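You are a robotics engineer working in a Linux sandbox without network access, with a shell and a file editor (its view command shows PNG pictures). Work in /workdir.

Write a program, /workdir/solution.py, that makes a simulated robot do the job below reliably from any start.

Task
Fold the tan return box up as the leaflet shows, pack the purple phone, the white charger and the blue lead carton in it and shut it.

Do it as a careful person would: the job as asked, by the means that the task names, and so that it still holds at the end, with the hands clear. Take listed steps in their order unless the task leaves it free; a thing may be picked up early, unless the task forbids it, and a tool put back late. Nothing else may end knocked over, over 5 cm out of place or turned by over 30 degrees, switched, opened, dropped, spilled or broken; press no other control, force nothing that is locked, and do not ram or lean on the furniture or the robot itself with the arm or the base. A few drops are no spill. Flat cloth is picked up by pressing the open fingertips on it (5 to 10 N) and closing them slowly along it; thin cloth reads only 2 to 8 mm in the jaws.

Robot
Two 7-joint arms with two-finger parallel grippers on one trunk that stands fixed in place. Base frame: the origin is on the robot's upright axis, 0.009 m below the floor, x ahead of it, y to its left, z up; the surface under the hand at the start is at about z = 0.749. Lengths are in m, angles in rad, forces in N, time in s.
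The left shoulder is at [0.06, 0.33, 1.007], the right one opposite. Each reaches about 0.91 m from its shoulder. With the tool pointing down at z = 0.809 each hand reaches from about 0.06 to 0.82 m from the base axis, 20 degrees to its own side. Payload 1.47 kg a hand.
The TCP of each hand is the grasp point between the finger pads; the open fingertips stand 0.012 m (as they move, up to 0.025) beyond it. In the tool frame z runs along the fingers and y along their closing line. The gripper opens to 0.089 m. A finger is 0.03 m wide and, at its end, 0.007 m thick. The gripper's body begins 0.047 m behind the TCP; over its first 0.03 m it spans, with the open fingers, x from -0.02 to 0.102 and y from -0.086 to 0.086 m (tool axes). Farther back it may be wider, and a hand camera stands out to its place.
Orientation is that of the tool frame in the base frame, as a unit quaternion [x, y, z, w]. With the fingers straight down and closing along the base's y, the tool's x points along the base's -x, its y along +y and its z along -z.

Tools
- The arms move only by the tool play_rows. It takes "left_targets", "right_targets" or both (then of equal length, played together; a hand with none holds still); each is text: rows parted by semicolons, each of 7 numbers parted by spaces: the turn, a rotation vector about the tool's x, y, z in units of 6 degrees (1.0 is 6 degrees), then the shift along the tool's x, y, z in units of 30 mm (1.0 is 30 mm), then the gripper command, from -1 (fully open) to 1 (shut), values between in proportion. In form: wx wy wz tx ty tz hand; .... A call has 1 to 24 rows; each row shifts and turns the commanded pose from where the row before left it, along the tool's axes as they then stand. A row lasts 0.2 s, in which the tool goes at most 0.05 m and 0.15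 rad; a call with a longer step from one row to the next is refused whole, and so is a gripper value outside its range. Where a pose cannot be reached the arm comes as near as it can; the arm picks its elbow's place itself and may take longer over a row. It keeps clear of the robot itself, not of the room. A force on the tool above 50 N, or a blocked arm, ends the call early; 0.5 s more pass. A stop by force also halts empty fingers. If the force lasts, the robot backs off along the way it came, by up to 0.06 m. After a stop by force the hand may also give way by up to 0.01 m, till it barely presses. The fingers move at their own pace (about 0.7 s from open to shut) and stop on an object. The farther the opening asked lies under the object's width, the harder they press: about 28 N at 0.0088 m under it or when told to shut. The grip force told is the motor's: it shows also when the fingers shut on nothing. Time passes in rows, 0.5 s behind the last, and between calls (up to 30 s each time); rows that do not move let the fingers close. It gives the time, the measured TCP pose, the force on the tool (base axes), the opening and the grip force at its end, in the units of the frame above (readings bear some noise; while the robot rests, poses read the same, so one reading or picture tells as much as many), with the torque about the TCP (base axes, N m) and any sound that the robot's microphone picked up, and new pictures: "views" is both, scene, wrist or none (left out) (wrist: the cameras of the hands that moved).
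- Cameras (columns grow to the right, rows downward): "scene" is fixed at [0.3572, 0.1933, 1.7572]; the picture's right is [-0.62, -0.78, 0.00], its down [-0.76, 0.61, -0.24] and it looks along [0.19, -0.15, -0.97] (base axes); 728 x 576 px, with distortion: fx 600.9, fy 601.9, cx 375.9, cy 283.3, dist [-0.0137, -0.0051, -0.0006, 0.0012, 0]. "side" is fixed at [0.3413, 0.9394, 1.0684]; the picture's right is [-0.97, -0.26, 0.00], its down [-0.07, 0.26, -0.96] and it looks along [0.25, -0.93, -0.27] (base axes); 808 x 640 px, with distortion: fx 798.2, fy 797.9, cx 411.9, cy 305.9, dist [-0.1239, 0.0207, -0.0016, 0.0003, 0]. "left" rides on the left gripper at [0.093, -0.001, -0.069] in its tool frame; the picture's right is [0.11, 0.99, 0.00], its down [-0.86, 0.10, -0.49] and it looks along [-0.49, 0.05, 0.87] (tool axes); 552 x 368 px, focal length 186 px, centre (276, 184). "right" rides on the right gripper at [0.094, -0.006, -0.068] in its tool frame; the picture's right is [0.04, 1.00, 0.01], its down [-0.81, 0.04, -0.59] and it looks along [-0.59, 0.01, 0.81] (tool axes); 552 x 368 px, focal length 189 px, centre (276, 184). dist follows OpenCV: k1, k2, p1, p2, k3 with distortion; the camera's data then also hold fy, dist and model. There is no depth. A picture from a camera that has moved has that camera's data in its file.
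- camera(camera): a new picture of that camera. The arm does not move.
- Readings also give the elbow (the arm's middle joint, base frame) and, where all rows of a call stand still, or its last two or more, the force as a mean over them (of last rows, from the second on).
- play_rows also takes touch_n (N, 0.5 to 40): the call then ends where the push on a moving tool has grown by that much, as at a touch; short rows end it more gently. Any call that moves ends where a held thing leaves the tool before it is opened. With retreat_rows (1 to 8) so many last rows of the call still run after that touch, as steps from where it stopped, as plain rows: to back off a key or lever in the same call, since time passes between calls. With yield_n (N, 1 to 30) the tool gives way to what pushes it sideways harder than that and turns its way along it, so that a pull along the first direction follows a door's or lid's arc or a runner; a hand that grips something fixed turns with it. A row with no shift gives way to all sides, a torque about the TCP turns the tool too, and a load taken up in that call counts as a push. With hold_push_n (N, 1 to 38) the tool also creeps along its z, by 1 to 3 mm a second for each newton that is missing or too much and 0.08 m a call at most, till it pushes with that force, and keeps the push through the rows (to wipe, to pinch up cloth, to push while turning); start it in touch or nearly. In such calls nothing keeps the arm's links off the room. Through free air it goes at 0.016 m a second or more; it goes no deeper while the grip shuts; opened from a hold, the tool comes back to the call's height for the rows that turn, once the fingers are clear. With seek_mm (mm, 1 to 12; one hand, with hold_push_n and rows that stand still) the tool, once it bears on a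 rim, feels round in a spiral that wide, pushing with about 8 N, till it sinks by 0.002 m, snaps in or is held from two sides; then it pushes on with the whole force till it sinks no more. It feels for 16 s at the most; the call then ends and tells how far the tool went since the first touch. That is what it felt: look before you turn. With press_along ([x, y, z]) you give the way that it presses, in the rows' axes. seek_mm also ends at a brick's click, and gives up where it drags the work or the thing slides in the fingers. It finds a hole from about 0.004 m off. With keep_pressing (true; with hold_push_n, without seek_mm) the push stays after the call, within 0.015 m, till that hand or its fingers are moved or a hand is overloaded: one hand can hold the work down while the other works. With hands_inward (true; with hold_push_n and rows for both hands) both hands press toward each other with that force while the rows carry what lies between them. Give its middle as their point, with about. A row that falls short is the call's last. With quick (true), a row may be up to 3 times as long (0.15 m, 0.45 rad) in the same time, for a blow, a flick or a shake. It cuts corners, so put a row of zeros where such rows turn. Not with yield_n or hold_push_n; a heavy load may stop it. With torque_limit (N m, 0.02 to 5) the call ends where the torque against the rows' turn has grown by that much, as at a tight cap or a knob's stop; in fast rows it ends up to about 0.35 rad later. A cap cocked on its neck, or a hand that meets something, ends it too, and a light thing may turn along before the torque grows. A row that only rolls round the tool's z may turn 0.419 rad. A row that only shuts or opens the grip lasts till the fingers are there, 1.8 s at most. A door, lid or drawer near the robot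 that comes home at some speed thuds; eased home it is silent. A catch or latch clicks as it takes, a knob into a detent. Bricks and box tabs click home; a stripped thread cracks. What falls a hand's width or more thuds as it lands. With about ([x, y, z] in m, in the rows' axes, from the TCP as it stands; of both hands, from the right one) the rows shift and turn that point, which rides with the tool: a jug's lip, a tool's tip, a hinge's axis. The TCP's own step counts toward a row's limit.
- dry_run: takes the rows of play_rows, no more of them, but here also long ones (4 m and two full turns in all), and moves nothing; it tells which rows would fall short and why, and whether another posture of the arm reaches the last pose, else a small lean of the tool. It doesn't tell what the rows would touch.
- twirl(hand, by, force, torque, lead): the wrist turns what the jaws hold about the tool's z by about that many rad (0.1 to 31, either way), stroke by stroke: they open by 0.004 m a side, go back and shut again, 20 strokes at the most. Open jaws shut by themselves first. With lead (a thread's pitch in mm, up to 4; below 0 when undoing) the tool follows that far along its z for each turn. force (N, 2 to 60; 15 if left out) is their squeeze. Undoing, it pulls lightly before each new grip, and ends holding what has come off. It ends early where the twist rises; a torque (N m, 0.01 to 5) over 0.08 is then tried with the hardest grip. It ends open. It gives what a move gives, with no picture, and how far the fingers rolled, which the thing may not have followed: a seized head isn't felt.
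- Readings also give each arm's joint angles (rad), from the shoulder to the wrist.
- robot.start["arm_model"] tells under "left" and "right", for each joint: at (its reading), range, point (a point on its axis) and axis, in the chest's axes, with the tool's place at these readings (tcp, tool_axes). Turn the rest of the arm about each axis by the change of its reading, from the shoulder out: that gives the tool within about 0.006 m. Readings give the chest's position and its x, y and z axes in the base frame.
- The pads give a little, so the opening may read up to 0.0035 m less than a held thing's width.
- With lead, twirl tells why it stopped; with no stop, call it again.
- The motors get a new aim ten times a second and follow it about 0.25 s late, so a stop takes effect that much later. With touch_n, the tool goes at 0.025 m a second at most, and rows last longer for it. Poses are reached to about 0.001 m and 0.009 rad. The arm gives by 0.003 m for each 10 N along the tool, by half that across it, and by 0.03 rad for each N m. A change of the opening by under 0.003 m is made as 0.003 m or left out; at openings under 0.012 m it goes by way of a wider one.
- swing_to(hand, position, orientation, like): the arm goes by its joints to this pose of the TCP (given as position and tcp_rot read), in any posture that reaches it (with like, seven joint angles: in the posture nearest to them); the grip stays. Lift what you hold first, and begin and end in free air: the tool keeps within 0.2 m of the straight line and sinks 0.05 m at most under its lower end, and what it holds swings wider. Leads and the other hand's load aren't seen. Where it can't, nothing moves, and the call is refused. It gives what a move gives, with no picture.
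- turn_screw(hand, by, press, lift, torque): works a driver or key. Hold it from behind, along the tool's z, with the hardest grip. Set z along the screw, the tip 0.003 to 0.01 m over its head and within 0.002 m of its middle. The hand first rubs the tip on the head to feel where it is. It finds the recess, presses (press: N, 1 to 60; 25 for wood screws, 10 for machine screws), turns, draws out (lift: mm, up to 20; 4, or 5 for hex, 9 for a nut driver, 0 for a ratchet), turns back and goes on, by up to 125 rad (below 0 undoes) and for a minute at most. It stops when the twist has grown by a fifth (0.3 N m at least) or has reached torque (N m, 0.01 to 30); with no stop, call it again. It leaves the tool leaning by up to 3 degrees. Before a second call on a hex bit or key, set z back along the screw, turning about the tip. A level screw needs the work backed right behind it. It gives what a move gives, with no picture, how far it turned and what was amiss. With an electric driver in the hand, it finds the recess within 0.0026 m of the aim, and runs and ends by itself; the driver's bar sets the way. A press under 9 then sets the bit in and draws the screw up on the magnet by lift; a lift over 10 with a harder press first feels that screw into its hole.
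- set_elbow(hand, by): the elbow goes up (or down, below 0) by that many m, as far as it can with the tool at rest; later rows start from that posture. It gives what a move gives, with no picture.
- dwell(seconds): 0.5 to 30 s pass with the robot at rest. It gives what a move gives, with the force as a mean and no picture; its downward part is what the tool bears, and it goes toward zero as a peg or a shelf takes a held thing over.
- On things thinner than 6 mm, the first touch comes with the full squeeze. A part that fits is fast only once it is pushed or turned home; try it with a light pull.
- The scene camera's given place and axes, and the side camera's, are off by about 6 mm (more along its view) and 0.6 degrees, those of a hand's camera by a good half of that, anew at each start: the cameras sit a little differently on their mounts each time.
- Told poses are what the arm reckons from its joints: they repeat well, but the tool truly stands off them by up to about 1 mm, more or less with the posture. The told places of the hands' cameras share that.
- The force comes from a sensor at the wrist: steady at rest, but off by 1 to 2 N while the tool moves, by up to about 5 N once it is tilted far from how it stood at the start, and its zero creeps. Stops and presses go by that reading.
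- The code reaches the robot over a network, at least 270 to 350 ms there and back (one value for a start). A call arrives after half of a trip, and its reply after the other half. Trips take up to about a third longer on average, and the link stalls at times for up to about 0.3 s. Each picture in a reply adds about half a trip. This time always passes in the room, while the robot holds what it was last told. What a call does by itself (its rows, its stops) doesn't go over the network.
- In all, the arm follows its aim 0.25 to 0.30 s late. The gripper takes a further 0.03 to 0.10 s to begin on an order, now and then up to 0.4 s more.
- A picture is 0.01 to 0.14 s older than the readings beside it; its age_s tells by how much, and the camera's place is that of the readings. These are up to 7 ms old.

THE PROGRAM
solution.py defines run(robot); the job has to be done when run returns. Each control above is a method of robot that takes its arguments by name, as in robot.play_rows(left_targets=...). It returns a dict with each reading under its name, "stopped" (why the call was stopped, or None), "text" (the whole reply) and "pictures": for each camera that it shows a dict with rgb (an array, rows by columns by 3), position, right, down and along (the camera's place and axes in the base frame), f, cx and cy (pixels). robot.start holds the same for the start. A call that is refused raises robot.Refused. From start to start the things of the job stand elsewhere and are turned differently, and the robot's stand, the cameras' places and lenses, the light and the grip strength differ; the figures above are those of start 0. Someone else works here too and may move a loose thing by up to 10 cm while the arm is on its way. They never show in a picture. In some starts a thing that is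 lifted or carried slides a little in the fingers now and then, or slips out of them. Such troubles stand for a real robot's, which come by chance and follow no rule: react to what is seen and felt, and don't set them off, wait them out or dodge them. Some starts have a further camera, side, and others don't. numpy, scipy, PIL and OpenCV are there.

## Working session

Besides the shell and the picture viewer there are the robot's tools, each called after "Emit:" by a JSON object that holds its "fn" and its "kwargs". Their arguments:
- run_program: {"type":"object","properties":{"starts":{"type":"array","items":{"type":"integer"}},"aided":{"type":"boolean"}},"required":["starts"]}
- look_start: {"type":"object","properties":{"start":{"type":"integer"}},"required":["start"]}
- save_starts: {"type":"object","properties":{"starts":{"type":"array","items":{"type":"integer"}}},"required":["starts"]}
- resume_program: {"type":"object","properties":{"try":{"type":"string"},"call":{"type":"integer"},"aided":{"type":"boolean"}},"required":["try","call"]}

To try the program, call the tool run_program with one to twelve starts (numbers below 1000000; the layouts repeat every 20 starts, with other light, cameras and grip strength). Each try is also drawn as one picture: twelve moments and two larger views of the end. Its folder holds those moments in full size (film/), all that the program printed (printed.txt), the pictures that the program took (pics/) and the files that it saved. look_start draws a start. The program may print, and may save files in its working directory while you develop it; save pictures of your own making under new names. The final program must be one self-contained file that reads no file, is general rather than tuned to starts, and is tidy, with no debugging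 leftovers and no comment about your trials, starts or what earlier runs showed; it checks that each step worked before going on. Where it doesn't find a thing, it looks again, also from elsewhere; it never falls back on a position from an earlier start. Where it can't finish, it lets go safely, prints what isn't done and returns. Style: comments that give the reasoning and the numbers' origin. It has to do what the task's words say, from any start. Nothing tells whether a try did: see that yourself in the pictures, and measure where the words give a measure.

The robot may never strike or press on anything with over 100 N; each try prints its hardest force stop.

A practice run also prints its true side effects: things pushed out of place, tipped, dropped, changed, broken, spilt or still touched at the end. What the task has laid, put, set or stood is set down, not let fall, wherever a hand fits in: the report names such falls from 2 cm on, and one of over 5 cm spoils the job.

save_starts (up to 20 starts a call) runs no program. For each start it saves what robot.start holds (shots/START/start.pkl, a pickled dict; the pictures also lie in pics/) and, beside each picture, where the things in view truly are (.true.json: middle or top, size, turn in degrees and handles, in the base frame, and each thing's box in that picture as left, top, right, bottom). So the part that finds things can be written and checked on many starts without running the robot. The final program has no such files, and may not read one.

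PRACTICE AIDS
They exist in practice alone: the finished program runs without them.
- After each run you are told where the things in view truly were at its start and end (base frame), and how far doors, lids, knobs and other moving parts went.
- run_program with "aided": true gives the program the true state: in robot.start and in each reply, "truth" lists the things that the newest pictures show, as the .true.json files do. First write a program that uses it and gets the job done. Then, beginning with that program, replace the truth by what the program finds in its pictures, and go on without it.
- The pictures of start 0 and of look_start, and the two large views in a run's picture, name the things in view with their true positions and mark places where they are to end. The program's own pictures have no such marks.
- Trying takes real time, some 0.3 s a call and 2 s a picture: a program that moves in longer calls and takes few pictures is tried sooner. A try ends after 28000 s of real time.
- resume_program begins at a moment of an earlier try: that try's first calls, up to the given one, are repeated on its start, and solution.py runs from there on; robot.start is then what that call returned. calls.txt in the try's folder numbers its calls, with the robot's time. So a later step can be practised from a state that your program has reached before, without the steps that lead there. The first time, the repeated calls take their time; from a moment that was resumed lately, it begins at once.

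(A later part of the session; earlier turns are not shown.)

View /workdir/dev/a.png

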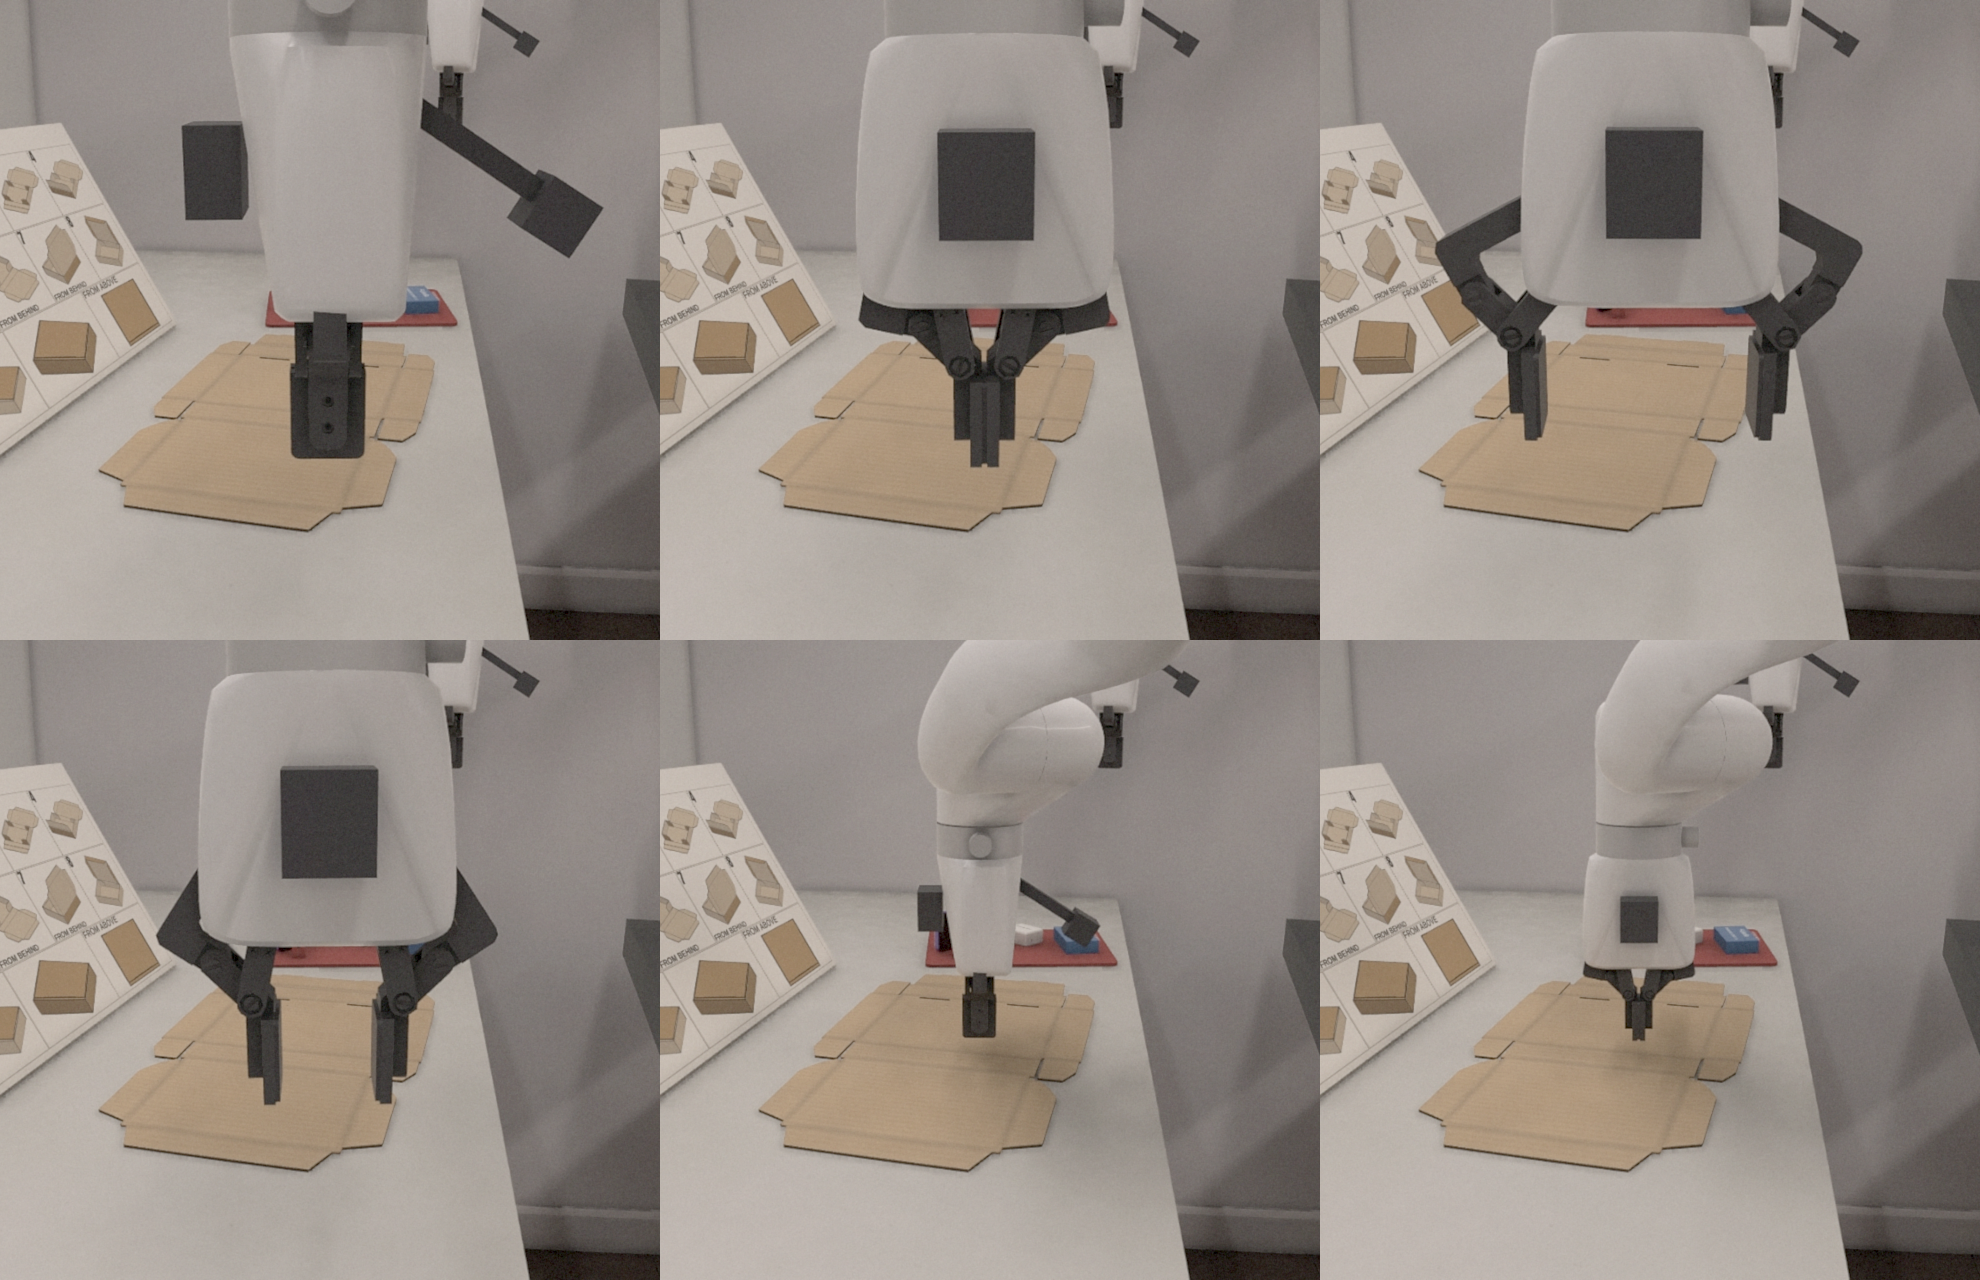

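```bash
cd /workdir; cat > dev/lib0.py <<'E'
import numpy as np, cv2, time, pickle, re
from scipy.spatial.transform import Rotation as Rot
np.set_printoptions(precision=1,suppress=True,linewidth=200)
D=np.pi/180
def rv(v): return Rot.from_rotvec(v).as_matrix()
def lg(R): return Rot.from_matrix(R).as_rotvec()
def Rz(a): return rv([0,0,a*D])
def Rx(a): return rv([a*D,0,0])
def Ry(a): return rv([0,a*D,0])
def cs(a): return np.cos(a*D)
def sn(a): return np.sin(a*D)
def down(cam,lean=0,to=0):
    "fingers down, camera side at azimuth cam; then the wrist leans by lean toward azimuth to"
    return rv(A(-sn(to),cs(to),0)*lean*D)@Rz(cam)@np.diag([1.,-1,-1])
def A(*a): return np.array(a,float)
def reach(g): return np.interp(g,[0,15,30,50,70,88.8],[24.8,25.6,25.3,23.5,19.1,12.6])
H=('left','right')
class Bot:
    "all in mm; waypoints in the box frame (z=0 table)"
    def __init__(s,robot):
        s.r=robot; s.T={}; s.o=robot.start; s.take(robot.start)
        if 'left_position' not in s.o: s.take(robot.dwell(seconds=.5))
        s.g={h:1000*s.o[h+'_finger_gap'] if s.o[h+'_gripper_force']<5 else 0 for h in H}
        s.cmd={h:s.pose(h) for h in H}; s.n=0; s.O=A(0,0,0); s.Q=np.eye(3)
    def frame(s,x,y,z,yaw): s.O=A(x,y,z); s.Q=Rz(yaw)
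    def tframe(s,z=None):
        b=s.T['box']; c=A(*b['centre'])*1000; y=b['yaw']; num=0;den=0
        for n,q in (('back wall',(0,74.1)),('front wall',(0,-74.1)),('left side',(-94,0)),('right side',(94,0))):
            if n in s.T and s.T[n]['k']==b['k']:
                d=Rz(y).T@(A(*s.T[n]['pivot'])*1000-c); num+=q[0]*d[1]-q[1]*d[0]; den+=q[0]*d[0]+q[1]*d[1]
        if den: y+=np.clip(np.arctan2(num,den)/D,-.5,.5)
        s.frame(c[0],c[1],s.O[2] if z is None else z,y); print('frame',s.O,round(y,2))
    def take(s,o):
        if 'left_position' in o: s.o=o
        s.k=getattr(s,'k',0)+1
        for t in o.get('truth',[]) or []:
            s.T[t['name'].replace('tan return box ','').replace('tan return ','')]=dict(t,k=s.k)
        return o
    def pose(s,h): return 1000*np.array(s.o[h+'_position']),Rot.from_quat(s.o[h+'_tcp_rot']).as_matrix()
    def F(s,h): return s.Q.T@np.array(s.o[h+'_wrist_force'])
    def W(s,p,R,g=0,at=(0,0,0),step=40):
        "waypoint: the point 'at' (tool axes, from the middle of the fingertips) lies at p"
        R=s.Q@R; return (s.O+s.Q@A(*p),R,g,A(*at)+A(0,0,reach(g)),step)
    def tip(s,h,at=(0,0,0),cmd=False):
        p,R=s.cmd[h] if cmd else s.pose(h); return s.Q.T@(p+R@(A(*at)+A(0,0,reach(s.g[h] if cmd else 1000*s.o[h+'_finger_gap'])))-s.O)
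    def rel(s,h,d,g=None,step=40):
        p,R=s.cmd[h]; return (p+s.Q@A(*d),R,s.g[h] if g is None else g,A(0,0,0),step)
    def play(s,paths,**kw):
        n=max(map(len,paths.values()))
        for i in range(0,n,24):
            a={}; seg={}
            for h,P in paths.items():
                P=P+[P[-1]]*(n-len(P)); p,R=s.cmd[h]; rows=[]; seg[h]=[(p,R)]
                for q,Q,g in P[i:i+24]:
                    rows.append(' '.join('%.5f'%x for x in [*lg(R.T@Q)/(6*D),*R.T@(q-p)/30,np.clip(1-2*g/88.8,-1,1)])); p,R=q,Q; s.g[h]=g; seg[h].append((p,R))
                a[h+'_targets']=';'.join(rows); s.cmd[h]=(p,R)
            s.take(s.r.play_rows(**a,**kw)); s.n+=1
            extra=[l for l in s.o['text'].split('\n') if not re.match(r'(time_s|left_|right_|chest|(left|right) joints allow)',l) and l!=s.o['stopped']]
            if extra: print('   note:',extra)
            if s.o['stopped']:
                print('   stopped:',s.o['stopped'][:200])
                for h in paths:
                    m=s.pose(h)[0]; best=None
                    for (p,R),(q,Q) in zip(seg[h],seg[h][1:]):
                        t=np.clip((m-p)@(q-p)/max((q-p)@(q-p),1e-9),0,1); c=(p+t*(q-p),R@rv(t*lg(R.T@Q)))
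                        e=np.linalg.norm(c[0]-m)+100*np.linalg.norm(lg(c[1].T@s.pose(h)[1]))
                        if best is None or e<best[0]: best=(e,c)
                    s.cmd[h]=best[1] if "row's line" in s.o['stopped'] else s.pose(h)
                break
        for h in paths:
            e=s.pose(h)[0]-s.cmd[h][0]
            if np.linalg.norm(e)>2.5 and np.linalg.norm(s.F(h))<2.5: print('   off',h,e)
        return s.o
    def path(s,h,W,turn=.13):
        p,R=s.cmd[h]; out=[]
        for q,Q,g,at,step in W:
            a=p+R@at; r=lg(R.T@Q); n=max(1,int(np.ceil(max(np.linalg.norm(q-a)/step,(np.linalg.norm(q-a)+np.linalg.norm(r)*np.linalg.norm(at))/48,np.linalg.norm(r)/turn)-1e-6)))
            for k in range(1,n+1):
                Rk=R@rv(r*k/n); out.append((a+(q-a)*k/n-Rk@at,Rk,g))
            p,R=out[-1][:2]
        return out
    def go(s,left=None,right=None,**kw):
        return s.play({h:s.path(h,W) for h,W in(('left',left),('right',right)) if W},**kw)
    def do(s,h,*W,**kw): return s.play({h:s.path(h,W)},**kw)
    def cam(s,*cs):
        for c in cs: s.take(s.r.camera(camera=c)); s.n+=1; s.k-=1
        s.k+=1
    def st(s,tag=''):
        ab=lambda n:''.join(w[0] for w in n.split()).upper() if n!='lid' else 'LID'
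        b=s.T['box']
        print(f'[{s.n}] {tag} t={s.o["time_s"]}',*[f'{h[0]}:{s.tip(h)} F{s.F(h)} g{1000*s.o[h+"_finger_gap"]:.1f}' for h in H],'\n       ',
          ' '.join(f'{ab(n)}={t["now"]:.0f}' for n,t in sorted(s.T.items()) if 'now' in t and t['k']==s.k and abs(t['now'])>.5), '| box',s.Q.T@(A(*b['centre'])*1000-s.O),b['yaw'],b['tilt'],'' if b['k']==s.k else 'old')
E
cat > dev/e2.py <<'E'
def run(robot):
    b=Bot(robot); b.tframe(749); W=b.W
    # hands to their outward-camera postures
    b.go(left=[W((0,200,200),down(270),0),W((0,200,200),down(0),0),W((0,200,200),down(60),0)],right=[W((-80,-250,220),down(90),60),W((-80,-250,220),down(0),60),W((-80,-250,220),down(-90),60)])
    b.cam('side'); print(b.o['text'])
    RL=down(60,15,70)
    b.do('left',W((40,55,40),RL),W((40,55,10),RL))
    b.do('left',W((40,55,-5),RL,step=2),touch_n=4); b.st('touch')
    b.do('left',b.rel('left',(0,0,-8),step=3)); b.st('press')
    R=down(-90,8,180); g=60
    sy=np.sign((R@A(0,1,0))@A(-1,0,0)); at=(0,sy*g/2,0)
    b.do('right',W((-136,-20,60),R,g,at),W((-136,-20,7),R,g,at))
    b.do('right',W((-136,-20,-5),R,g,at,2),touch_n=3); b.st('table'); print(b.tip('right',at))
    z0=b.tip('right',at)[2]+.3
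    b.do('right',W((-136,-20,z0),R,g,at),W((-122,-20,z0),R,g,at,1),touch_n=3); b.st('edge'); print(b.tip('right',at))
    u0=b.tip('right',at)[0]
    r=-94-u0-1.5
    for a in (0,3,6,10,15,20,30,40):
        b.do('right',W((-94-r*cs(a),-20,z0+r*sn(a)),R,g,at,2)); b.st(f'arc {a}')
    b.cam('side','right')
    b.do('right',b.rel('right',(-15,0,0),step=4)); b.st('release')
    b.take(robot.dwell(seconds=10)); b.st('dwell')
    b.cam('side'); b.st()
E
cat dev/lib0.py dev/e2.py > solution.py
```

```text
(no output)
```

Emit:
{"fn": "run_program", "kwargs": {"starts": [0], "aided": true}}

```text
start 0: the program ran to its end; ended at 48 s after 22 calls; force stops 0; side effects: return box is still touched; picture: runs/003_start0/film.png
truly, at the start (base frame, m): tan return box middle [0.558, 0.165, 0.751], turned 2.0 degrees; purple phone middle [0.631, -0.121, 0.784], turned 4.0 degrees; tan return box inside top [0.558, 0.166, 0.752], turned 2.0 degrees; white charger middle [0.559, -0.155, 0.766], turned 148.0 degrees; blue lead carton middle [0.484, -0.155, 0.765], turned 112.0 degrees; tan return box back wall middle [0.555, 0.258, 0.751], turned to -0.0 degrees (shut 90.0, open 0.0); tan return box right back ear middle [0.668, 0.26, 0.751], turned to 0.0 degrees (shut 90.0, open 0.0); tan return box lid middle [0.553, 0.346, 0.751], turned to 0.0 degrees (shut 90.0, open 0.0); tan return box right lid wing middle [0.656, 0.351, 0.751], turned to 0.0 degrees (shut 90.0, open 0.0); tan return box right side middle [0.671, 0.168, 0.751], turned to 0.0 degrees (shut 90.0, open 0.0); tan return box left back ear middle [0.443, 0.254, 0.751], turned to 0.0 degrees (shut 90.0, open 0.0); red job board middle [0.564, -0.139, 0.762], turned -74.0 degrees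; tan return box left lid wing middle [0.449, 0.345, 0.751], turned to 0.0 degrees (shut 90.0, open 0.0); tan return box lid flap middle [0.55, 0.429, 0.751], turned to 0.0 degrees (shut 90.0, open 0.0); tan return box left side middle [0.445, 0.161, 0.751], turned to 0.0 degrees (shut 90.0, open 0.0); tan return box front wall middle [0.561, 0.071, 0.751], turned to -0.0 degrees (shut 90.0, open 0.0)
truly, at the end (base frame, m): tan return box middle [0.561, 0.164, 0.751], turned 2.0 degrees; purple phone middle [0.631, -0.121, 0.784], turned 4.0 degrees; tan return box inside top [0.561, 0.166, 0.752], turned 2.0 degrees; white charger middle [0.559, -0.155, 0.766], turned 148.0 degrees; blue lead carton middle [0.484, -0.155, 0.765], turned 112.0 degrees; tan return box left side middle [0.448, 0.16, 0.751], turned to -0.0 degrees (shut 90.0, open 0.0); tan return box back wall middle [0.558, 0.257, 0.751], turned to -0.0 degrees (shut 90.0, open 0.0); tan return box right back ear middle [0.671, 0.26, 0.751], turned to 0.0 degrees (shut 90.0, open 0.0); tan return box left front ear middle [0.452, 0.066, 0.751], turned to 0.0 degrees (shut 90.0, open 0.0); tan return box right side middle [0.674, 0.168, 0.751], turned to 0.0 degrees (shut 90.0, open 0.0); tan return box left back ear middle [0.445, 0.252, 0.751], turned to 0.0 degrees (shut 90.0, open 0.0); tan return box lid middle [0.555, 0.345, 0.751], turned to 0.0 degrees (shut 90.0, open 0.0); tan return box front wall middle [0.564, 0.071, 0.751], turned to 0.0 degrees (shut 90.0, open 0.0); tan return box right lid wing middle [0.659, 0.351, 0.751], turned to 0.0 degrees (shut 90.0, open 0.0); tan return box wall top middle [0.565, 0.048, 0.751], turned to -0.0 degrees (shut 90.0, open 0.0); tan return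 box inner wall middle [0.566, 0.026, 0.751], turned to -0.0 degrees (shut 90.0, open 0.0)
truly, parts that move: tan return box back wall turns from 90 (shut) to 0 (open) degrees: -0 at the start, -0 to -0 on the way, -0 at the end; tan return box right back ear turns from 90 (shut) to 0 (open) degrees: 0 at the start, 0 to 0 on the way, 0 at the end; tan return box lid turns from 90 (shut) to 0 (open) degrees: 0 at the start, 0 to 0 on the way, 0 at the end; tan return box right lid wing turns from 90 (shut) to 0 (open) degrees: 0 at the start, 0 to 0 on the way, 0 at the end; tan return box right side turns from 90 (shut) to 0 (open) degrees: 0 at the start, 0 to 0 on the way, 0 at the end; tan return box left back ear turns from 90 (shut) to 0 (open) degrees: 0 at the start, 0 to 0 on the way, 0 at the end; tan return box left lid wing turns from 90 (shut) to 0 (open) degrees: 0 at the start, 0 to 0 on the way, 0 at the end; tan return box lid flap turns from 90 (shut) to 0 (open) degrees: 0 at the start, 0 to 0 on the way, 0 at the end
] F[-0.1  0.2  0. ] g60.1 
         | box [0. 0. 2.] 2.0 0 
[6] press t=15.3 l:[40.1 54.5  6.3] F[-5.9  2.2 15.1] g0.0 r:[ -80.5 -250.   219.8] F[0.  0.2 0.1] g60.1 
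         | box [ 1. -1.  2.] 2.0 0 
   stopped: stopped in row 5 (right hand): the force on the tool changed by as much as was asked; the commanded pose now lies on the row's line, as far along as the tool got
[8] table t=20.1 l:[40.7 54.3  6.7] F[-0.3  0.4  1.6] g0.0 r:[-107.2  -20.8    5.2] F[-0.4 -0.2  0.2] g60.1 
         | box [ 2.  -1.1  2. ] 2.0 0 
[-136.9  -20.8    1.1]
   stopped: stopped in row 13 (right hand): the force on the tool changed by as much as was asked; the commanded pose now lies on the row's line, as far along as the tool got
[9] edge t=23.5 l:[40.8 54.4  6.9] F[-0.1  0.1  0.4] g0.0 r:[-97.  -20.3   7.3] F[0.2 0.7 1.7] g60.1 
         | box [ 3.  -1.1  2. ] 2.0 0 
[-126.7  -20.3    3.2]
[10] arc 0 t=24.6 l:[41.  54.6  7. ] F[ 0.1  0.2 -0.1] g0.0 r:[-97.  -20.4   7.1] F[-0.3  1.   2.3] g60.1 
         | box [ 3.  -1.1  2. ] 2.0 0 
[11] arc 3 t=25.6 l:[41.  54.5  7. ] F[ 0.1  0.1 -0.2] g0.0 r:[-96.5 -20.8   7.5] F[-0.8  0.6  1.3] g60.1 
         | box [ 3.  -1.1  2. ] 2.0 0 
[12] arc 6 t=26.7 l:[41.  54.5  7. ] F[ 0.   0.1 -0.1] g0.0 r:[-95.9 -21.    8.4] F[-0.5 -0.1 -0.1] g60.1 
         | box [ 3.  -1.1  2. ] 2.0 0 
[13] arc 10 t=28.0 l:[41.  54.5  7. ] F[ 0.   0.2 -0.1] g0.0 r:[-95.4 -20.1  10.8] F[-0.5  0.  -0.2] g60.1 
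         | box [ 3.  -1.1  2. ] 2.0 0 
[14] arc 15 t=29.3 l:[41.  54.5  7. ] F[0.1 0.1 0. ] g0.0 r:[-94.7 -20.6  14.1] F[-0.3  0.1 -0.3] g60.1 
         | box [ 3.  -1.1  2. ] 2.0 0 
[15] arc 20 t=30.5 l:[41.  54.5  7. ] F[ 0.1 -0.  -0.2] g0.0 r:[-93.8 -19.6  16.5] F[-0.3  0.  -0.4] g60.1 
         | box [ 3.  -1.1  2. ] 2.0 0 
[16] arc 30 t=32.0 l:[41.  54.5  7. ] F[ 0.   0.2 -0.1] g0.0 r:[-91.8 -20.5  21.4] F[-0.4 -0.1 -0.2] g60.1 
         | box [ 3.  -1.1  2. ] 2.0 0 
[17] arc 40 t=33.4 l:[41.  54.5  7. ] F[-0.1  0.   0. ] g0.0 r:[-88.8 -20.8  25.5] F[-0.4  0.  -0.4] g60.1 
         | box [ 3.  -1.1  2. ] 2.0 0 
[20] release t=36.1 l:[41.  54.5  7. ] F[ 0.   0.  -0.1] g0.0 r:[-104.   -20.3   25.6] F[-0.3 -0.1 -0.1] g60.1 
         | box [ 3.  -1.1  2. ] 2.0 0 
[20] dwell t=46.9 l:[41.  54.5  7. ] F[ 0.2 -0.  -0.1] g0.0 r:[-104.   -20.2   25.6] F[-0.2 -0.1 -0.1] g60.1 
         | box [ 3.  -1.1  2. ] 2.0 0 
[21]  t=46.9 l:[41.  54.5  7. ] F[ 0.2 -0.  -0.1] g0.0 r:[-104.   -20.2   25.6] F[-0.2 -0.1 -0.1] g60.1 
         | box [ 3.  -1.1  2. ] 2.0 0
```

```bash
cd /workdir; head -40 runs/003_start0/printed.txt; ls runs/003_start0/pics
```

```text
frame [558. 165. 749.] 1.53
time_s: 9.2
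left_position: [0.5526, 0.3648, 0.9745]
left_tcp_rot: [0.86, 0.51, -0.001, 0.001]
left_wrist_force: [0.1, 0.1, -0.2]
left_wrist_torque: [-0.03, 0.01, 0.01]
left_finger_gap: 0.0
left_gripper_force: 19.3
left_joint angles: [2.066, -0.148, -2.086, 1.927, -0.141, 1.145, 1.103]
left_elbow: [0.133, 0.369, 1.293]
right_position: [0.4848, -0.0867, 0.9897]
right_tcp_rot: [0.717, -0.697, 0.0, 0.0]
right_wrist_force: [-0.2, 0.2, 0.0]
right_wrist_torque: [-0.02, -0.04, 0.0]
right_finger_gap: 0.0601
right_gripper_force: 0.1
right_joint angles: [0.895, 0.056, -0.386, 1.913, 0.023, 1.176, 2.044]
right_elbow: [0.116, -0.2919, 1.297]
left joints allow a turn about the tool's z of: [4.712, -1.92]
right joints allow a turn about the tool's z of: [1.047, -5.061]
chest position: [-0.0, -0.0001, 1.0071]
chest axes: [[1.0, 0.0, 0.0], [0.0, 1.0, 0.0], [0.0, 0.0, 1.0]]
   stopped: stopped in row 5 (left hand): the force on the tool changed by as much as was asked; the commanded pose now lies on the row's line, as far along as the tool got
[5] touch t=13.9 l:[39.  55.   6.9] F[-0.2  0.2  0.6] g0.0 r:[ -80.1 -250.   219.6] F[-0.1  0.2  0. ] g60.1 
         | box [0. 0. 2.] 2.0 0 
[6] press t=15.3 l:[40.1 54.5  6.3] F[-5.9  2.2 15.1] g0.0 r:[ -80.5 -250.   219.8] F[0.  0.2 0.1] g60.1 
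         | box [ 1. -1.  2.] 2.0 0 
   stopped: stopped in row 5 (right hand): the force on the tool changed by as much as was asked; the commanded pose now lies on the row's line, as far along as the tool got
[8] table t=20.1 l:[40.7 54.3  6.7] F[-0.3  0.4  1.6] g0.0 r:[-107.2  -20.8    5.2] F[-0.4 -0.2  0.2] g60.1 
         | box [ 2.  -1.1  2. ] 2.0 0 
[-136.9  -20.8    1.1]
   stopped: stopped in row 13 (right hand): the force on the tool changed by as much as was asked; the commanded pose now lies on the row's line, as far along as the tool got
[9] edge t=23.5 l:[40.8 54.4  6.9] F[-0.1  0.1  0.4] g0.0 r:[-97.  -20.3   7.3] F[0.2 0.7 1.7] g60.1 
         | box [ 3.  -1.1  2. ] 2.0 0 
[-126.7  -20.3    3.2]
[10] arc 0 t=24.6 l:[41.  54.6  7. ] F[ 0.1  0.2 -0.1] g0.0 r:[-97.  -20.4   7.1] F[-0.3  1.   2.3] g60.1 
         | box [ 3.  -1.1  2. ] 2.0 0 
[11] arc 3 t=25.6 l:[41.  54.5  7. ] F[ 0.1  0.1 -0.2] g0.0 r:[-96.5 -20.8   7.5] F[-0.8  0.6  1.3] g60.1 
         | box [ 3.  -1.1  2. ] 2.0 0 
[12] arc 6 t=26.7 l:[41.  54.5  7. ] F[ 0.   0.1 -0.1] g0.0 r:[-95.9 -21.    8.4] F[-0.5 -0.1 -0.1] g60.1 
000_left.json
000_left.png
000_right.json
000_right.png
000_scene.json
000_scene.png
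000_side.json
000_side.png
004_side.json
004_side.png
023_side.json
023_side.png
024_right.json
024_right.png
029_side.json
029_side.png
```

View /workdir/runs/003_start0/film.png

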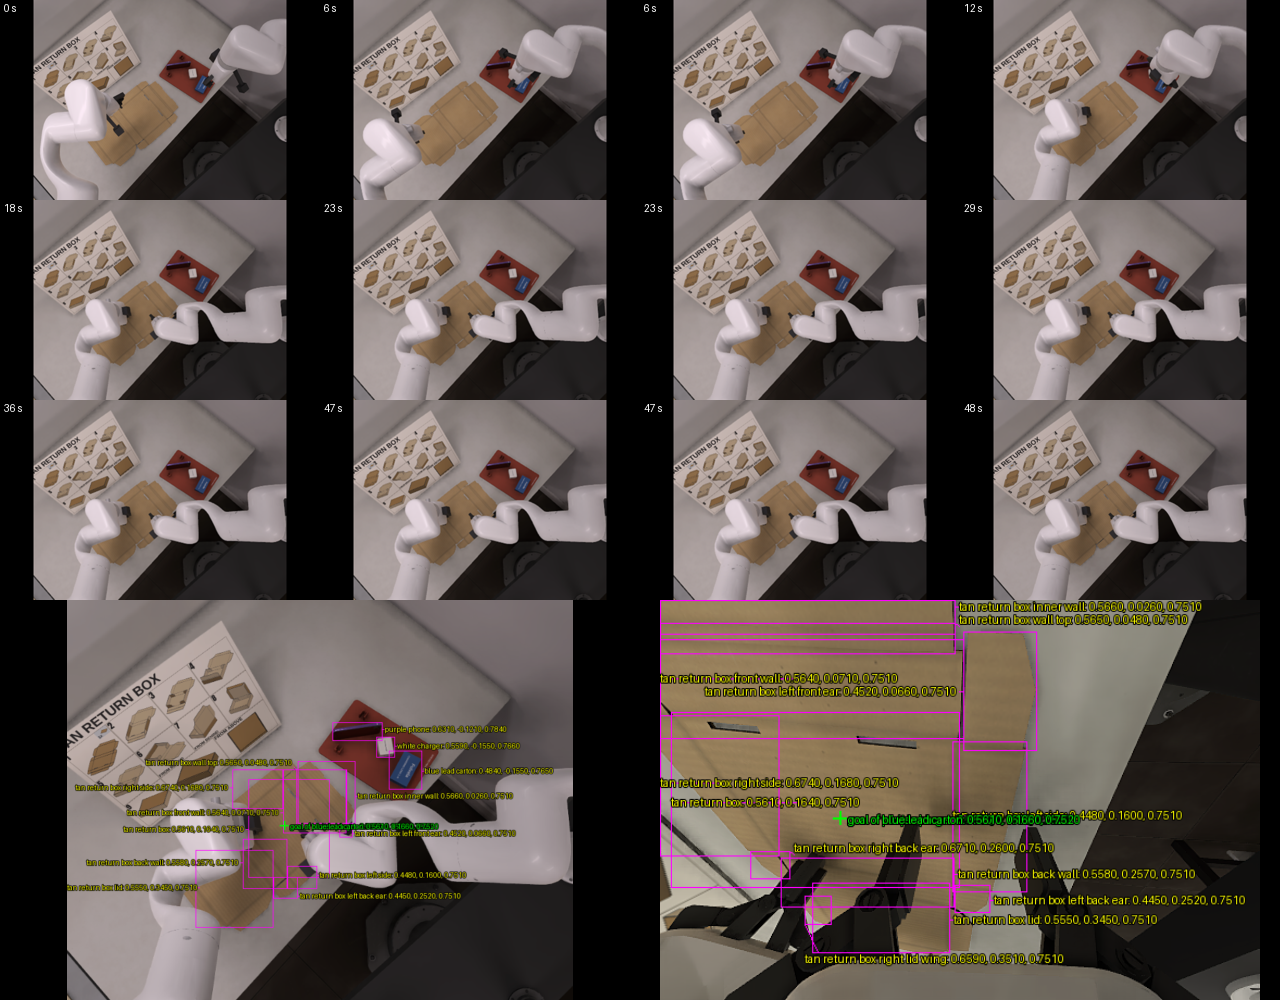

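```bash
cd /workdir; cat > dev/e2.py <<'E'
def run(robot):
    b=Bot(robot); b.cam('side'); b.tframe(749); W=b.W
    RL=down(60,15,70)
    b.do('left',W((40,55,40),RL),W((40,55,9),RL))
    b.do('left',*[b.rel('left',(-k*.7,k*.2,0)) for k in range(8)],hold_push_n=20,keep_pressing=True); b.st('press')
    for name,R,g,off in (('closed outer',down(-90),0,-6),('narrow side',down(-180+45),0,-14),('inner 3',down(-90,4,180),80,40),('outer lean5',down(-90,5,180),0,-6)):
        print('=====',name)
        at=R.T@A(-off,0,0); at[2]=0
        e=-132+(b.Q.T@(A(*b.T['box']['centre'])*1000-b.O))[0]
        b.do('right',W((e-5,-20,50),R,g,at),W((e-5,-20,50),R,g,at),W((e-5,-20,50),R,g,at),W((e-5,-20,6),R,g,at))
        b.do('right',W((e-5,-20,-5),R,g,at,2),touch_n=3); b.st('table')
        z0=b.tip('right',at,True)[2]-.3
        b.do('right',W((e+8,-20,z0),R,g,at,1),touch_n=4); b.st('edge'); print(b.tip('right',at))
        u0=b.tip('right',at,True)[0]+1.2
        for a in (0,3,6,10,15):
            b.do('right',W((u0+38*(1-cs(a)),-20,z0+38*sn(a)),R,g,at,2)); b.st(f'arc {a}')
        b.do('right',b.rel('right',(-15,0,0),step=4)); b.st('release')
        if b.T['left side']['now']>1: break
    b.take(robot.dwell(seconds=10)); b.st('dwell')
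E
cat dev/lib0.py dev/e2.py > solution.py; cat runs/003_start0/calls.txt | head -5
```

```text
1 5.5 s play_rows
2 9.2 s play_rows
3 9.6 s camera
4 12.1 s play_rows
5 13.9 s play_rows
```

Emit:
{"fn": "resume_program", "kwargs": {"try": "003_start0", "call": 2, "aided": true}}

```text
start 0: the program ran to its end; ended at 85 s after 40 calls; force stops 0; side effects: return box is still touched; picture: runs/004_start0/film.png
truly, at the start (base frame, m): tan return box middle [0.558, 0.165, 0.751], turned 2.0 degrees; purple phone middle [0.631, -0.121, 0.784], turned 4.0 degrees; tan return box inside top [0.558, 0.166, 0.752], turned 2.0 degrees; white charger middle [0.559, -0.155, 0.766], turned 148.0 degrees; blue lead carton middle [0.484, -0.155, 0.765], turned 112.0 degrees; tan return box back wall middle [0.555, 0.258, 0.751], turned to -0.0 degrees (shut 90.0, open 0.0); tan return box right back ear middle [0.668, 0.26, 0.751], turned to 0.0 degrees (shut 90.0, open 0.0); tan return box lid middle [0.553, 0.346, 0.751], turned to 0.0 degrees (shut 90.0, open 0.0); tan return box right lid wing middle [0.656, 0.351, 0.751], turned to 0.0 degrees (shut 90.0, open 0.0); tan return box right side middle [0.671, 0.168, 0.751], turned to 0.0 degrees (shut 90.0, open 0.0); tan return box left back ear middle [0.443, 0.254, 0.751], turned to 0.0 degrees (shut 90.0, open 0.0); red job board middle [0.564, -0.139, 0.762], turned -74.0 degrees; tan return box left lid wing middle [0.449, 0.345, 0.751], turned to 0.0 degrees (shut 90.0, open 0.0); tan return box lid flap middle [0.55, 0.429, 0.751], turned to 0.0 degrees (shut 90.0, open 0.0); tan return box left side middle [0.445, 0.161, 0.751], turned to 0.0 degrees (shut 90.0, open 0.0); tan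 return box front wall middle [0.561, 0.071, 0.751], turned to -0.0 degrees (shut 90.0, open 0.0)
truly, at the end (base frame, m): tan return box middle [0.558, 0.163, 0.751], turned 2.0 degrees; purple phone middle [0.631, -0.121, 0.784], turned 4.0 degrees; tan return box inside top [0.558, 0.165, 0.752], turned 2.0 degrees; white charger middle [0.559, -0.155, 0.766], turned 148.0 degrees; blue lead carton middle [0.484, -0.155, 0.765], turned 112.0 degrees; tan return box left side middle [0.445, 0.16, 0.751], turned to -0.0 degrees (shut 90.0, open 0.0); tan return box back wall middle [0.556, 0.256, 0.751], turned to 0.0 degrees (shut 90.0, open 0.0); tan return box right back ear middle [0.668, 0.259, 0.751], turned to 0.0 degrees (shut 90.0, open 0.0); tan return box left front ear middle [0.448, 0.066, 0.751], turned to 0.0 degrees (shut 90.0, open 0.0); tan return box right side middle [0.671, 0.166, 0.751], turned to 0.0 degrees (shut 90.0, open 0.0); tan return box left back ear middle [0.443, 0.252, 0.751], turned to 0.0 degrees (shut 90.0, open 0.0); tan return box lid middle [0.553, 0.344, 0.751], turned to -0.0 degrees (shut 90.0, open 0.0); tan return box right lid wing middle [0.657, 0.35, 0.751], turned to 0.0 degrees (shut 90.0, open 0.0); tan return box front wall middle [0.561, 0.07, 0.751], turned to -0.0 degrees (shut 90.0, open 0.0); tan return box right front ear middle [0.674, 0.072, 0.751], turned to -0.0 degrees (shut 90.0, open 0.0); tan return box wall top middle [0.562, 0.047, 0.751], turned to -0.0 degrees (shut 90.0, open 0.0)
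truly, parts that move: tan return box back wall turns from 90 (shut) to 0 (open) degrees: -0 at the start, -0 to -0 on the way, 0 at the end; tan return box right back ear turns from 90 (shut) to 0 (open) degrees: 0 at the start, 0 to 0 on the way, 0 at the end; tan return box lid turns from 90 (shut) to 0 (open) degrees: 0 at the start, 0 to 0 on the way, -0 at the end; tan return box right lid wing turns from 90 (shut) to 0 (open) degrees: 0 at the start, 0 to 0 on the way, 0 at the end; tan return box right side turns from 90 (shut) to 0 (open) degrees: 0 at the start, 0 to 0 on the way, 0 at the end; tan return box left back ear turns from 90 (shut) to 0 (open) degrees: 0 at the start, 0 to 0 on the way, 0 at the end; tan return box left lid wing turns from 90 (shut) to 0 (open) degrees: 0 at the start, 0 to 0 on the way, 0 at the end; tan return box lid flap turns from 90 (shut) to 0 (open) degrees: 0 at the start, 0 to 0 on the way, 0 at the end
. ] 2.0 0 
[26] arc 3 t=54.7 l:[40.4 53.   6.3] F[ 0.9  1.6 19.8] g0.0 r:[-91.6 -20.4   3.4] F[-3.  -0.5 -0.7] g79.9 
         | box [-0.1 -2.   2. ] 2.0 0 
[27] arc 6 t=55.8 l:[40.4 53.   6.3] F[ 0.9  1.6 19.8] g0.0 r:[-91.3 -20.6   5.1] F[-3.7 -1.4 -1. ] g79.9 
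        LS=3 | box [-0.1 -2.   2. ] 2.0 0 
[28] arc 10 t=57.3 l:[40.4 53.   6.3] F[ 1.1  1.7 19.8] g0.0 r:[-89.3 -20.1   9.7] F[-0.3 -0.1  0. ] g79.5 
        LS=1 | box [-0.1 -2.   2. ] 2.0 0 
[29] arc 15 t=58.5 l:[40.4 52.9  6.3] F[ 0.2  2.  20.3] g0.0 r:[-88.6 -20.2  13.4] F[-0.4  0.  -0.1] g79.5 
        LS=1 | box [-0.1 -2.   2. ] 2.0 0 
[30] release t=60.2 l:[40.4 52.9  6.3] F[ 0.2  1.9 20.3] g0.0 r:[-103.8  -21.    12.3] F[-0.1 -0.2  0. ] g79.5 
        LS=1 | box [-0.1 -2.   2. ] 2.0 0 
===== outer lean5
   stopped: stopped in row 5 (right hand): the force on the tool changed by as much as was asked; the commanded pose now lies on the row's line, as far along as the tool got
[32] table t=64.1 l:[40.4 52.9  6.3] F[ 0.   1.7 20.2] g0.0 r:[-143.2  -20.8    0.2] F[-0.3 -0.1  0.1] g0.0 
        LS=1 | box [-0.1 -2.   2. ] 2.0 0 
   stopped: stopped in row 7 (right hand): the force on the tool changed by as much as was asked; the commanded pose now lies on the row's line, as far along as the tool got
[33] edge t=66.2 l:[40.4 52.8  6.3] F[ 0.2  1.7 20.2] g0.0 r:[-138.4  -20.3    0.4] F[-0.5 -0.3 -0.2] g0.0 
        LS=1 | box [-0.1 -2.   2. ] 2.0 0 
[-132.5  -20.3    0.9]
[34] arc 0 t=67.3 l:[40.4 52.8  6.3] F[ 0.1  1.8 20. ] g0.0 r:[-137.9  -20.     0.3] F[-1.8 -0.5  1.3] g0.0 
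        LS=1 | box [-0.1 -2.   2. ] 2.0 0 
[35] arc 3 t=68.5 l:[40.4 52.8  6.3] F[ 0.2  1.7 20.2] g0.0 r:[-136.9  -20.9    1.9] F[-0.3 -0.1  0.8] g0.0 
         | box [-0.1 -2.   2. ] 2.0 0 
[36] arc 6 t=69.6 l:[40.4 52.8  6.3] F[ 0.   1.8 20.3] g0.0 r:[-137.3  -20.     4.1] F[-0.4 -0.3  0. ] g0.0 
         | box [-0.1 -2.   2. ] 2.0 0 
[37] arc 10 t=70.9 l:[40.4 52.8  6.3] F[ 0.4  1.8 20.1] g0.0 r:[-136.2  -20.3    6.6] F[-0.3 -0.2 -0.1] g0.0 
         | box [-0.1 -2.   2. ] 2.0 0 
[38] arc 15 t=72.2 l:[40.8 52.6  6.2] F[ 0.3  1.7 20.2] g0.0 r:[-135.6  -20.1    9.8] F[-0.6 -0.2 -0.1] g0.0 
         | box [-0.1 -2.   2. ] 2.0 0 
[39] release t=73.8 l:[40.8 52.6  6.2] F[ 0.2  1.6 20.2] g0.0 r:[-150.9  -20.8    9.4] F[-0.3 -0.2 -0.1] g0.0 
         | box [-0.1 -2.   2. ] 2.0 0 
[39] dwell t=84.6 l:[40.8 52.5  6.2] F[ 0.3  1.5 20.1] g0.0 r:[-150.8  -20.8    9.3] F[-0.3 -0.2  0. ] g0.0 
         | box [-0.1 -2.   2. ] 2.0 0
```

```bash
cd /workdir; cat $(ls -d runs/*/ | tail -1)printed.txt | cut -c1-170
```

```text
frame [558. 165. 749.] 1.55
[3] press t=14.6 l:[41.  54.1  6.1] F[ 1.9  2.4 18.1] g0.0 r:[ -80.2 -249.8  219.6] F[-0.2  0.2  0.2] g60.1 
         | box [ 1. -1.  2.] 2.0 0 
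===== closed outer
   stopped: stopped in row 6 (right hand): the force on the tool changed by as much as was asked; the commanded pose now lies on the row's line, as far along as the tool 
[5] table t=19.9 l:[40.9 53.9  6.1] F[ 1.2  2.5 19.9] g0.0 r:[-142.6  -20.5    0.1] F[0.  0.  0.2] g0.0 
         | box [-0. -1.  2.] 2.0 0 
   stopped: stopped in row 9 (right hand): the force on the tool changed by as much as was asked; the commanded pose now lies on the row's line, as far along as the tool 
[6] edge t=22.5 l:[40.9 53.8  6.1] F[ 1.3  2.3 19.7] g0.0 r:[-135.5  -19.6    2.4] F[0.4 0.3 3.8] g0.0 
         | box [-0. -1.  2.] 2.0 0 
[-129.5  -19.6    2.4]
[7] arc 0 t=23.6 l:[40.9 53.8  6.1] F[ 1.2  2.3 19.9] g0.0 r:[-135.5  -19.6    2.4] F[-0.5  0.2  4.2] g0.0 
         | box [-0. -1.  2.] 2.0 0 
[8] arc 3 t=24.6 l:[40.9 53.8  6.1] F[ 1.1  2.3 19.8] g0.0 r:[-135.8  -20.     2.7] F[0.5 1.  2.1] g0.0 
         | box [-0. -1.  2.] 2.0 0 
[9] arc 6 t=25.9 l:[40.9 53.7  6.1] F[ 1.2  2.3 20. ] g0.0 r:[-136.3  -20.5    3.3] F[0.  0.  0.1] g0.0 
         | box [-0. -1.  2.] 2.0 0 
[10] arc 10 t=27.1 l:[40.8 53.7  6.1] F[ 1.2  2.4 19.8] g0.0 r:[-134.6  -20.3    6.1] F[-0.2  0.1 -0.1] g0.0 
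         | box [-0. -1.  2.] 2.0 0 
[11] arc 15 t=28.4 l:[40.8 53.7  6.1] F[ 1.   2.3 20. ] g0.0 r:[-133.8  -20.5    9.3] F[-0.2  0.2 -0.2] g0.0 
         | box [-0. -1.  2.] 2.0 0 
[12] release t=30.2 l:[40.8 53.6  6.1] F[ 1.2  2.  19.7] g0.0 r:[-150.   -20.7    8.9] F[-0.1  0.1  0. ] g0.0 
         | box [-0. -1.  2.] 2.0 0 
===== narrow side
   stopped: stopped in row 6 (right hand): the force on the tool changed by as much as was asked; the commanded pose now lies on the row's line, as far along as the tool 
[14] table t=35.4 l:[40.6 53.3  6.3] F[ 1.1  2.  19.9] g0.0 r:[-152.1  -20.1    0. ] F[-0.1  0.1  0.1] g0.0 
         | box [-0. -1.  2.] 2.0 0 
   stopped: stopped in row 4 (right hand): the force on the tool changed by as much as was asked; the commanded pose now lies on the row's line, as far along as the tool 
[15] edge t=37.0 l:[40.5 53.3  6.3] F[ 0.8  1.8 19.8] g0.0 r:[-150.1  -20.5    0.1] F[-0.2  0.   0. ] g0.0 
         | box [-0. -1.  2.] 2.0 0 
[-136.1  -20.5    0.1]
[16] arc 0 t=38.1 l:[40.4 53.2  6.3] F[ 1.   1.9 20. ] g0.0 r:[-149.4  -20.2    0. ] F[-0.6  0.1  1.6] g0.0 
         | box [-0. -1.  2.] 2.0 0 
[17] arc 3 t=39.4 l:[40.4 53.2  6.3] F[ 0.9  1.9 20. ] g0.0 r:[-149.3  -20.2    1.9] F[-0.2  0.   0.1] g0.0 
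         | box [-0. -1.  2.] 2.0 0 
[18] arc 6 t=40.4 l:[40.4 53.2  6.3] F[ 1.   1.9 19.8] g0.0 r:[-149.3  -20.3    3.2] F[-0.2  0.  -0.1] g0.0 
         | box [-0. -1.  2.] 2.0 0 
[19] arc 10 t=41.7 l:[40.4 53.2  6.3] F[ 0.9  1.7 19.9] g0.0 r:[-148.5  -20.1    6.9] F[-0.1  0.1 -0.1] g0.0 
         | box [-0. -1.  2.] 2.0 0 
[20] arc 15 t=42.9 l:[40.4 53.2  6.3] F[ 0.7  1.9 20.1] g0.0 r:[-147.4  -20.3    9.4] F[-0.2  0.  -0.1] g0.0 
         | box [-0. -1.  2.] 2.0 0 
[21] release t=44.6 l:[40.4 53.1  6.3] F[ 0.7  1.8 20.2] g0.0 r:[-163.5  -20.3    9.6] F[ 0.   0.3 -0.2] g0.0 
         | box [-0.1 -2.   2. ] 2.0 0 
===== inner 3
   stopped: stopped in row 5 (right hand): the force on the tool changed by as much as was asked; the commanded pose now lies on the row's line, as far along as the tool 
[23] table t=49.6 l:[40.3 53.1  6.3] F[ 0.8  1.6 20. ] g0.0 r:[-97.3 -20.3   3.5] F[-0.3 -0.1  0.5] g79.5 
         | box [-0.1 -2.   2. ] 2.0 0 
   stopped: stopped in row 11 (right hand): the force on the tool changed by as much as was asked; the commanded pose now lies on the row's line, as far along as the tool
[24] edge t=52.6 l:[40.3 53.   6.3] F[ 0.9  1.7 19.9] g0.0 r:[-91.7 -20.5   3.4] F[-1.2 -0.3  0.5] g79.9 
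         | box [-0.1 -2.   2. ] 2.0 0 
[-131.6  -20.6    0.7]
[25] arc 0 t=53.7 l:[40.3 53.   6.3] F[ 1.1  1.6 19.6] g0.0 r:[-91.5 -20.4   3.4] F[-2.6 -0.8  1.7] g80.5 
         | box [-0.1 -2.   2. ] 2.0 0 
[26] arc 3 t=54.7 l:[40.4 53.   6.3] F[ 0.9  1.6 19.8] g0.0 r:[-91.6 -20.4   3.4] F[-3.  -0.5 -0.7] g79.9 
         | box [-0.1 -2.   2. ] 2.0 0 
[27] arc 6 t=55.8 l:[40.4 53.   6.3] F[ 0.9  1.6 19.8] g0.0 r:[-91.3 -20.6   5.1] F[-3.7 -1.4 -1. ] g79.9 
        LS=3 | box [-0.1 -2.   2. ] 2.0 0 
[28] arc 10 t=57.3 l:[40.4 53.   6.3] F[ 1.1  1.7 19.8] g0.0 r:[-89.3 -20.1   9.7] F[-0.3 -0.1  0. ] g79.5 
        LS=1 | box [-0.1 -2.   2. ] 2.0 0 
[29] arc 15 t=58.5 l:[40.4 52.9  6.3] F[ 0.2  2.  20.3] g0.0 r:[-88.6 -20.2  13.4] F[-0.4  0.  -0.1] g79.5 
        LS=1 | box [-0.1 -2.   2. ] 2.0 0 
[30] release t=60.2 l:[40.4 52.9  6.3] F[ 0.2  1.9 20.3] g0.0 r:[-103.8  -21.    12.3] F[-0.1 -0.2  0. ] g79.5 
        LS=1 | box [-0.1 -2.   2. ] 2.0 0 
===== outer lean5
   stopped: stopped in row 5 (right hand): the force on the tool changed by as much as was asked; the commanded pose now lies on the row's line, as far along as the tool 
[32] table t=64.1 l:[40.4 52.9  6.3] F[ 0.   1.7 20.2] g0.0 r:[-143.2  -20.8    0.2] F[-0.3 -0.1  0.1] g0.0 
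        LS=1 | box [-0.1 -2.   2. ] 2.0 0 
   stopped: stopped in row 7 (right hand): the force on the tool changed by as much as was asked; the commanded pose now lies on the row's line, as far along as the tool 
[33] edge t=66.2 l:[40.4 52.8  6.3] F[ 0.2  1.7 20.2] g0.0 r:[-138.4  -20.3    0.4] F[-0.5 -0.3 -0.2] g0.0 
        LS=1 | box [-0.1 -2.   2. ] 2.0 0 
[-132.5  -20.3    0.9]
[34] arc 0 t=67.3 l:[40.4 52.8  6.3] F[ 0.1  1.8 20. ] g0.0 r:[-137.9  -20.     0.3] F[-1.8 -0.5  1.3] g0.0 
        LS=1 | box [-0.1 -2.   2. ] 2.0 0 
[35] arc 3 t=68.5 l:[40.4 52.8  6.3] F[ 0.2  1.7 20.2] g0.0 r:[-136.9  -20.9    1.9] F[-0.3 -0.1  0.8] g0.0 
         | box [-0.1 -2.   2. ] 2.0 0 
[36] arc 6 t=69.6 l:[40.4 52.8  6.3] F[ 0.   1.8 20.3] g0.0 r:[-137.3  -20.     4.1] F[-0.4 -0.3  0. ] g0.0 
         | box [-0.1 -2.   2. ] 2.0 0 
[37] arc 10 t=70.9 l:[40.4 52.8  6.3] F[ 0.4  1.8 20.1] g0.0 r:[-136.2  -20.3    6.6] F[-0.3 -0.2 -0.1] g0.0 
         | box [-0.1 -2.   2. ] 2.0 0 
[38] arc 15 t=72.2 l:[40.8 52.6  6.2] F[ 0.3  1.7 20.2] g0.0 r:[-135.6  -20.1    9.8] F[-0.6 -0.2 -0.1] g0.0 
         | box [-0.1 -2.   2. ] 2.0 0 
[39] release t=73.8 l:[40.8 52.6  6.2] F[ 0.2  1.6 20.2] g0.0 r:[-150.9  -20.8    9.4] F[-0.3 -0.2 -0.1] g0.0 
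         | box [-0.1 -2.   2. ] 2.0 0 
[39] dwell t=84.6 l:[40.8 52.5  6.2] F[ 0.3  1.5 20.1] g0.0 r:[-150.8  -20.8    9.3] F[-0.3 -0.2  0. ] g0.0 
         | box [-0.1 -2.   2. ] 2.0 0 
```

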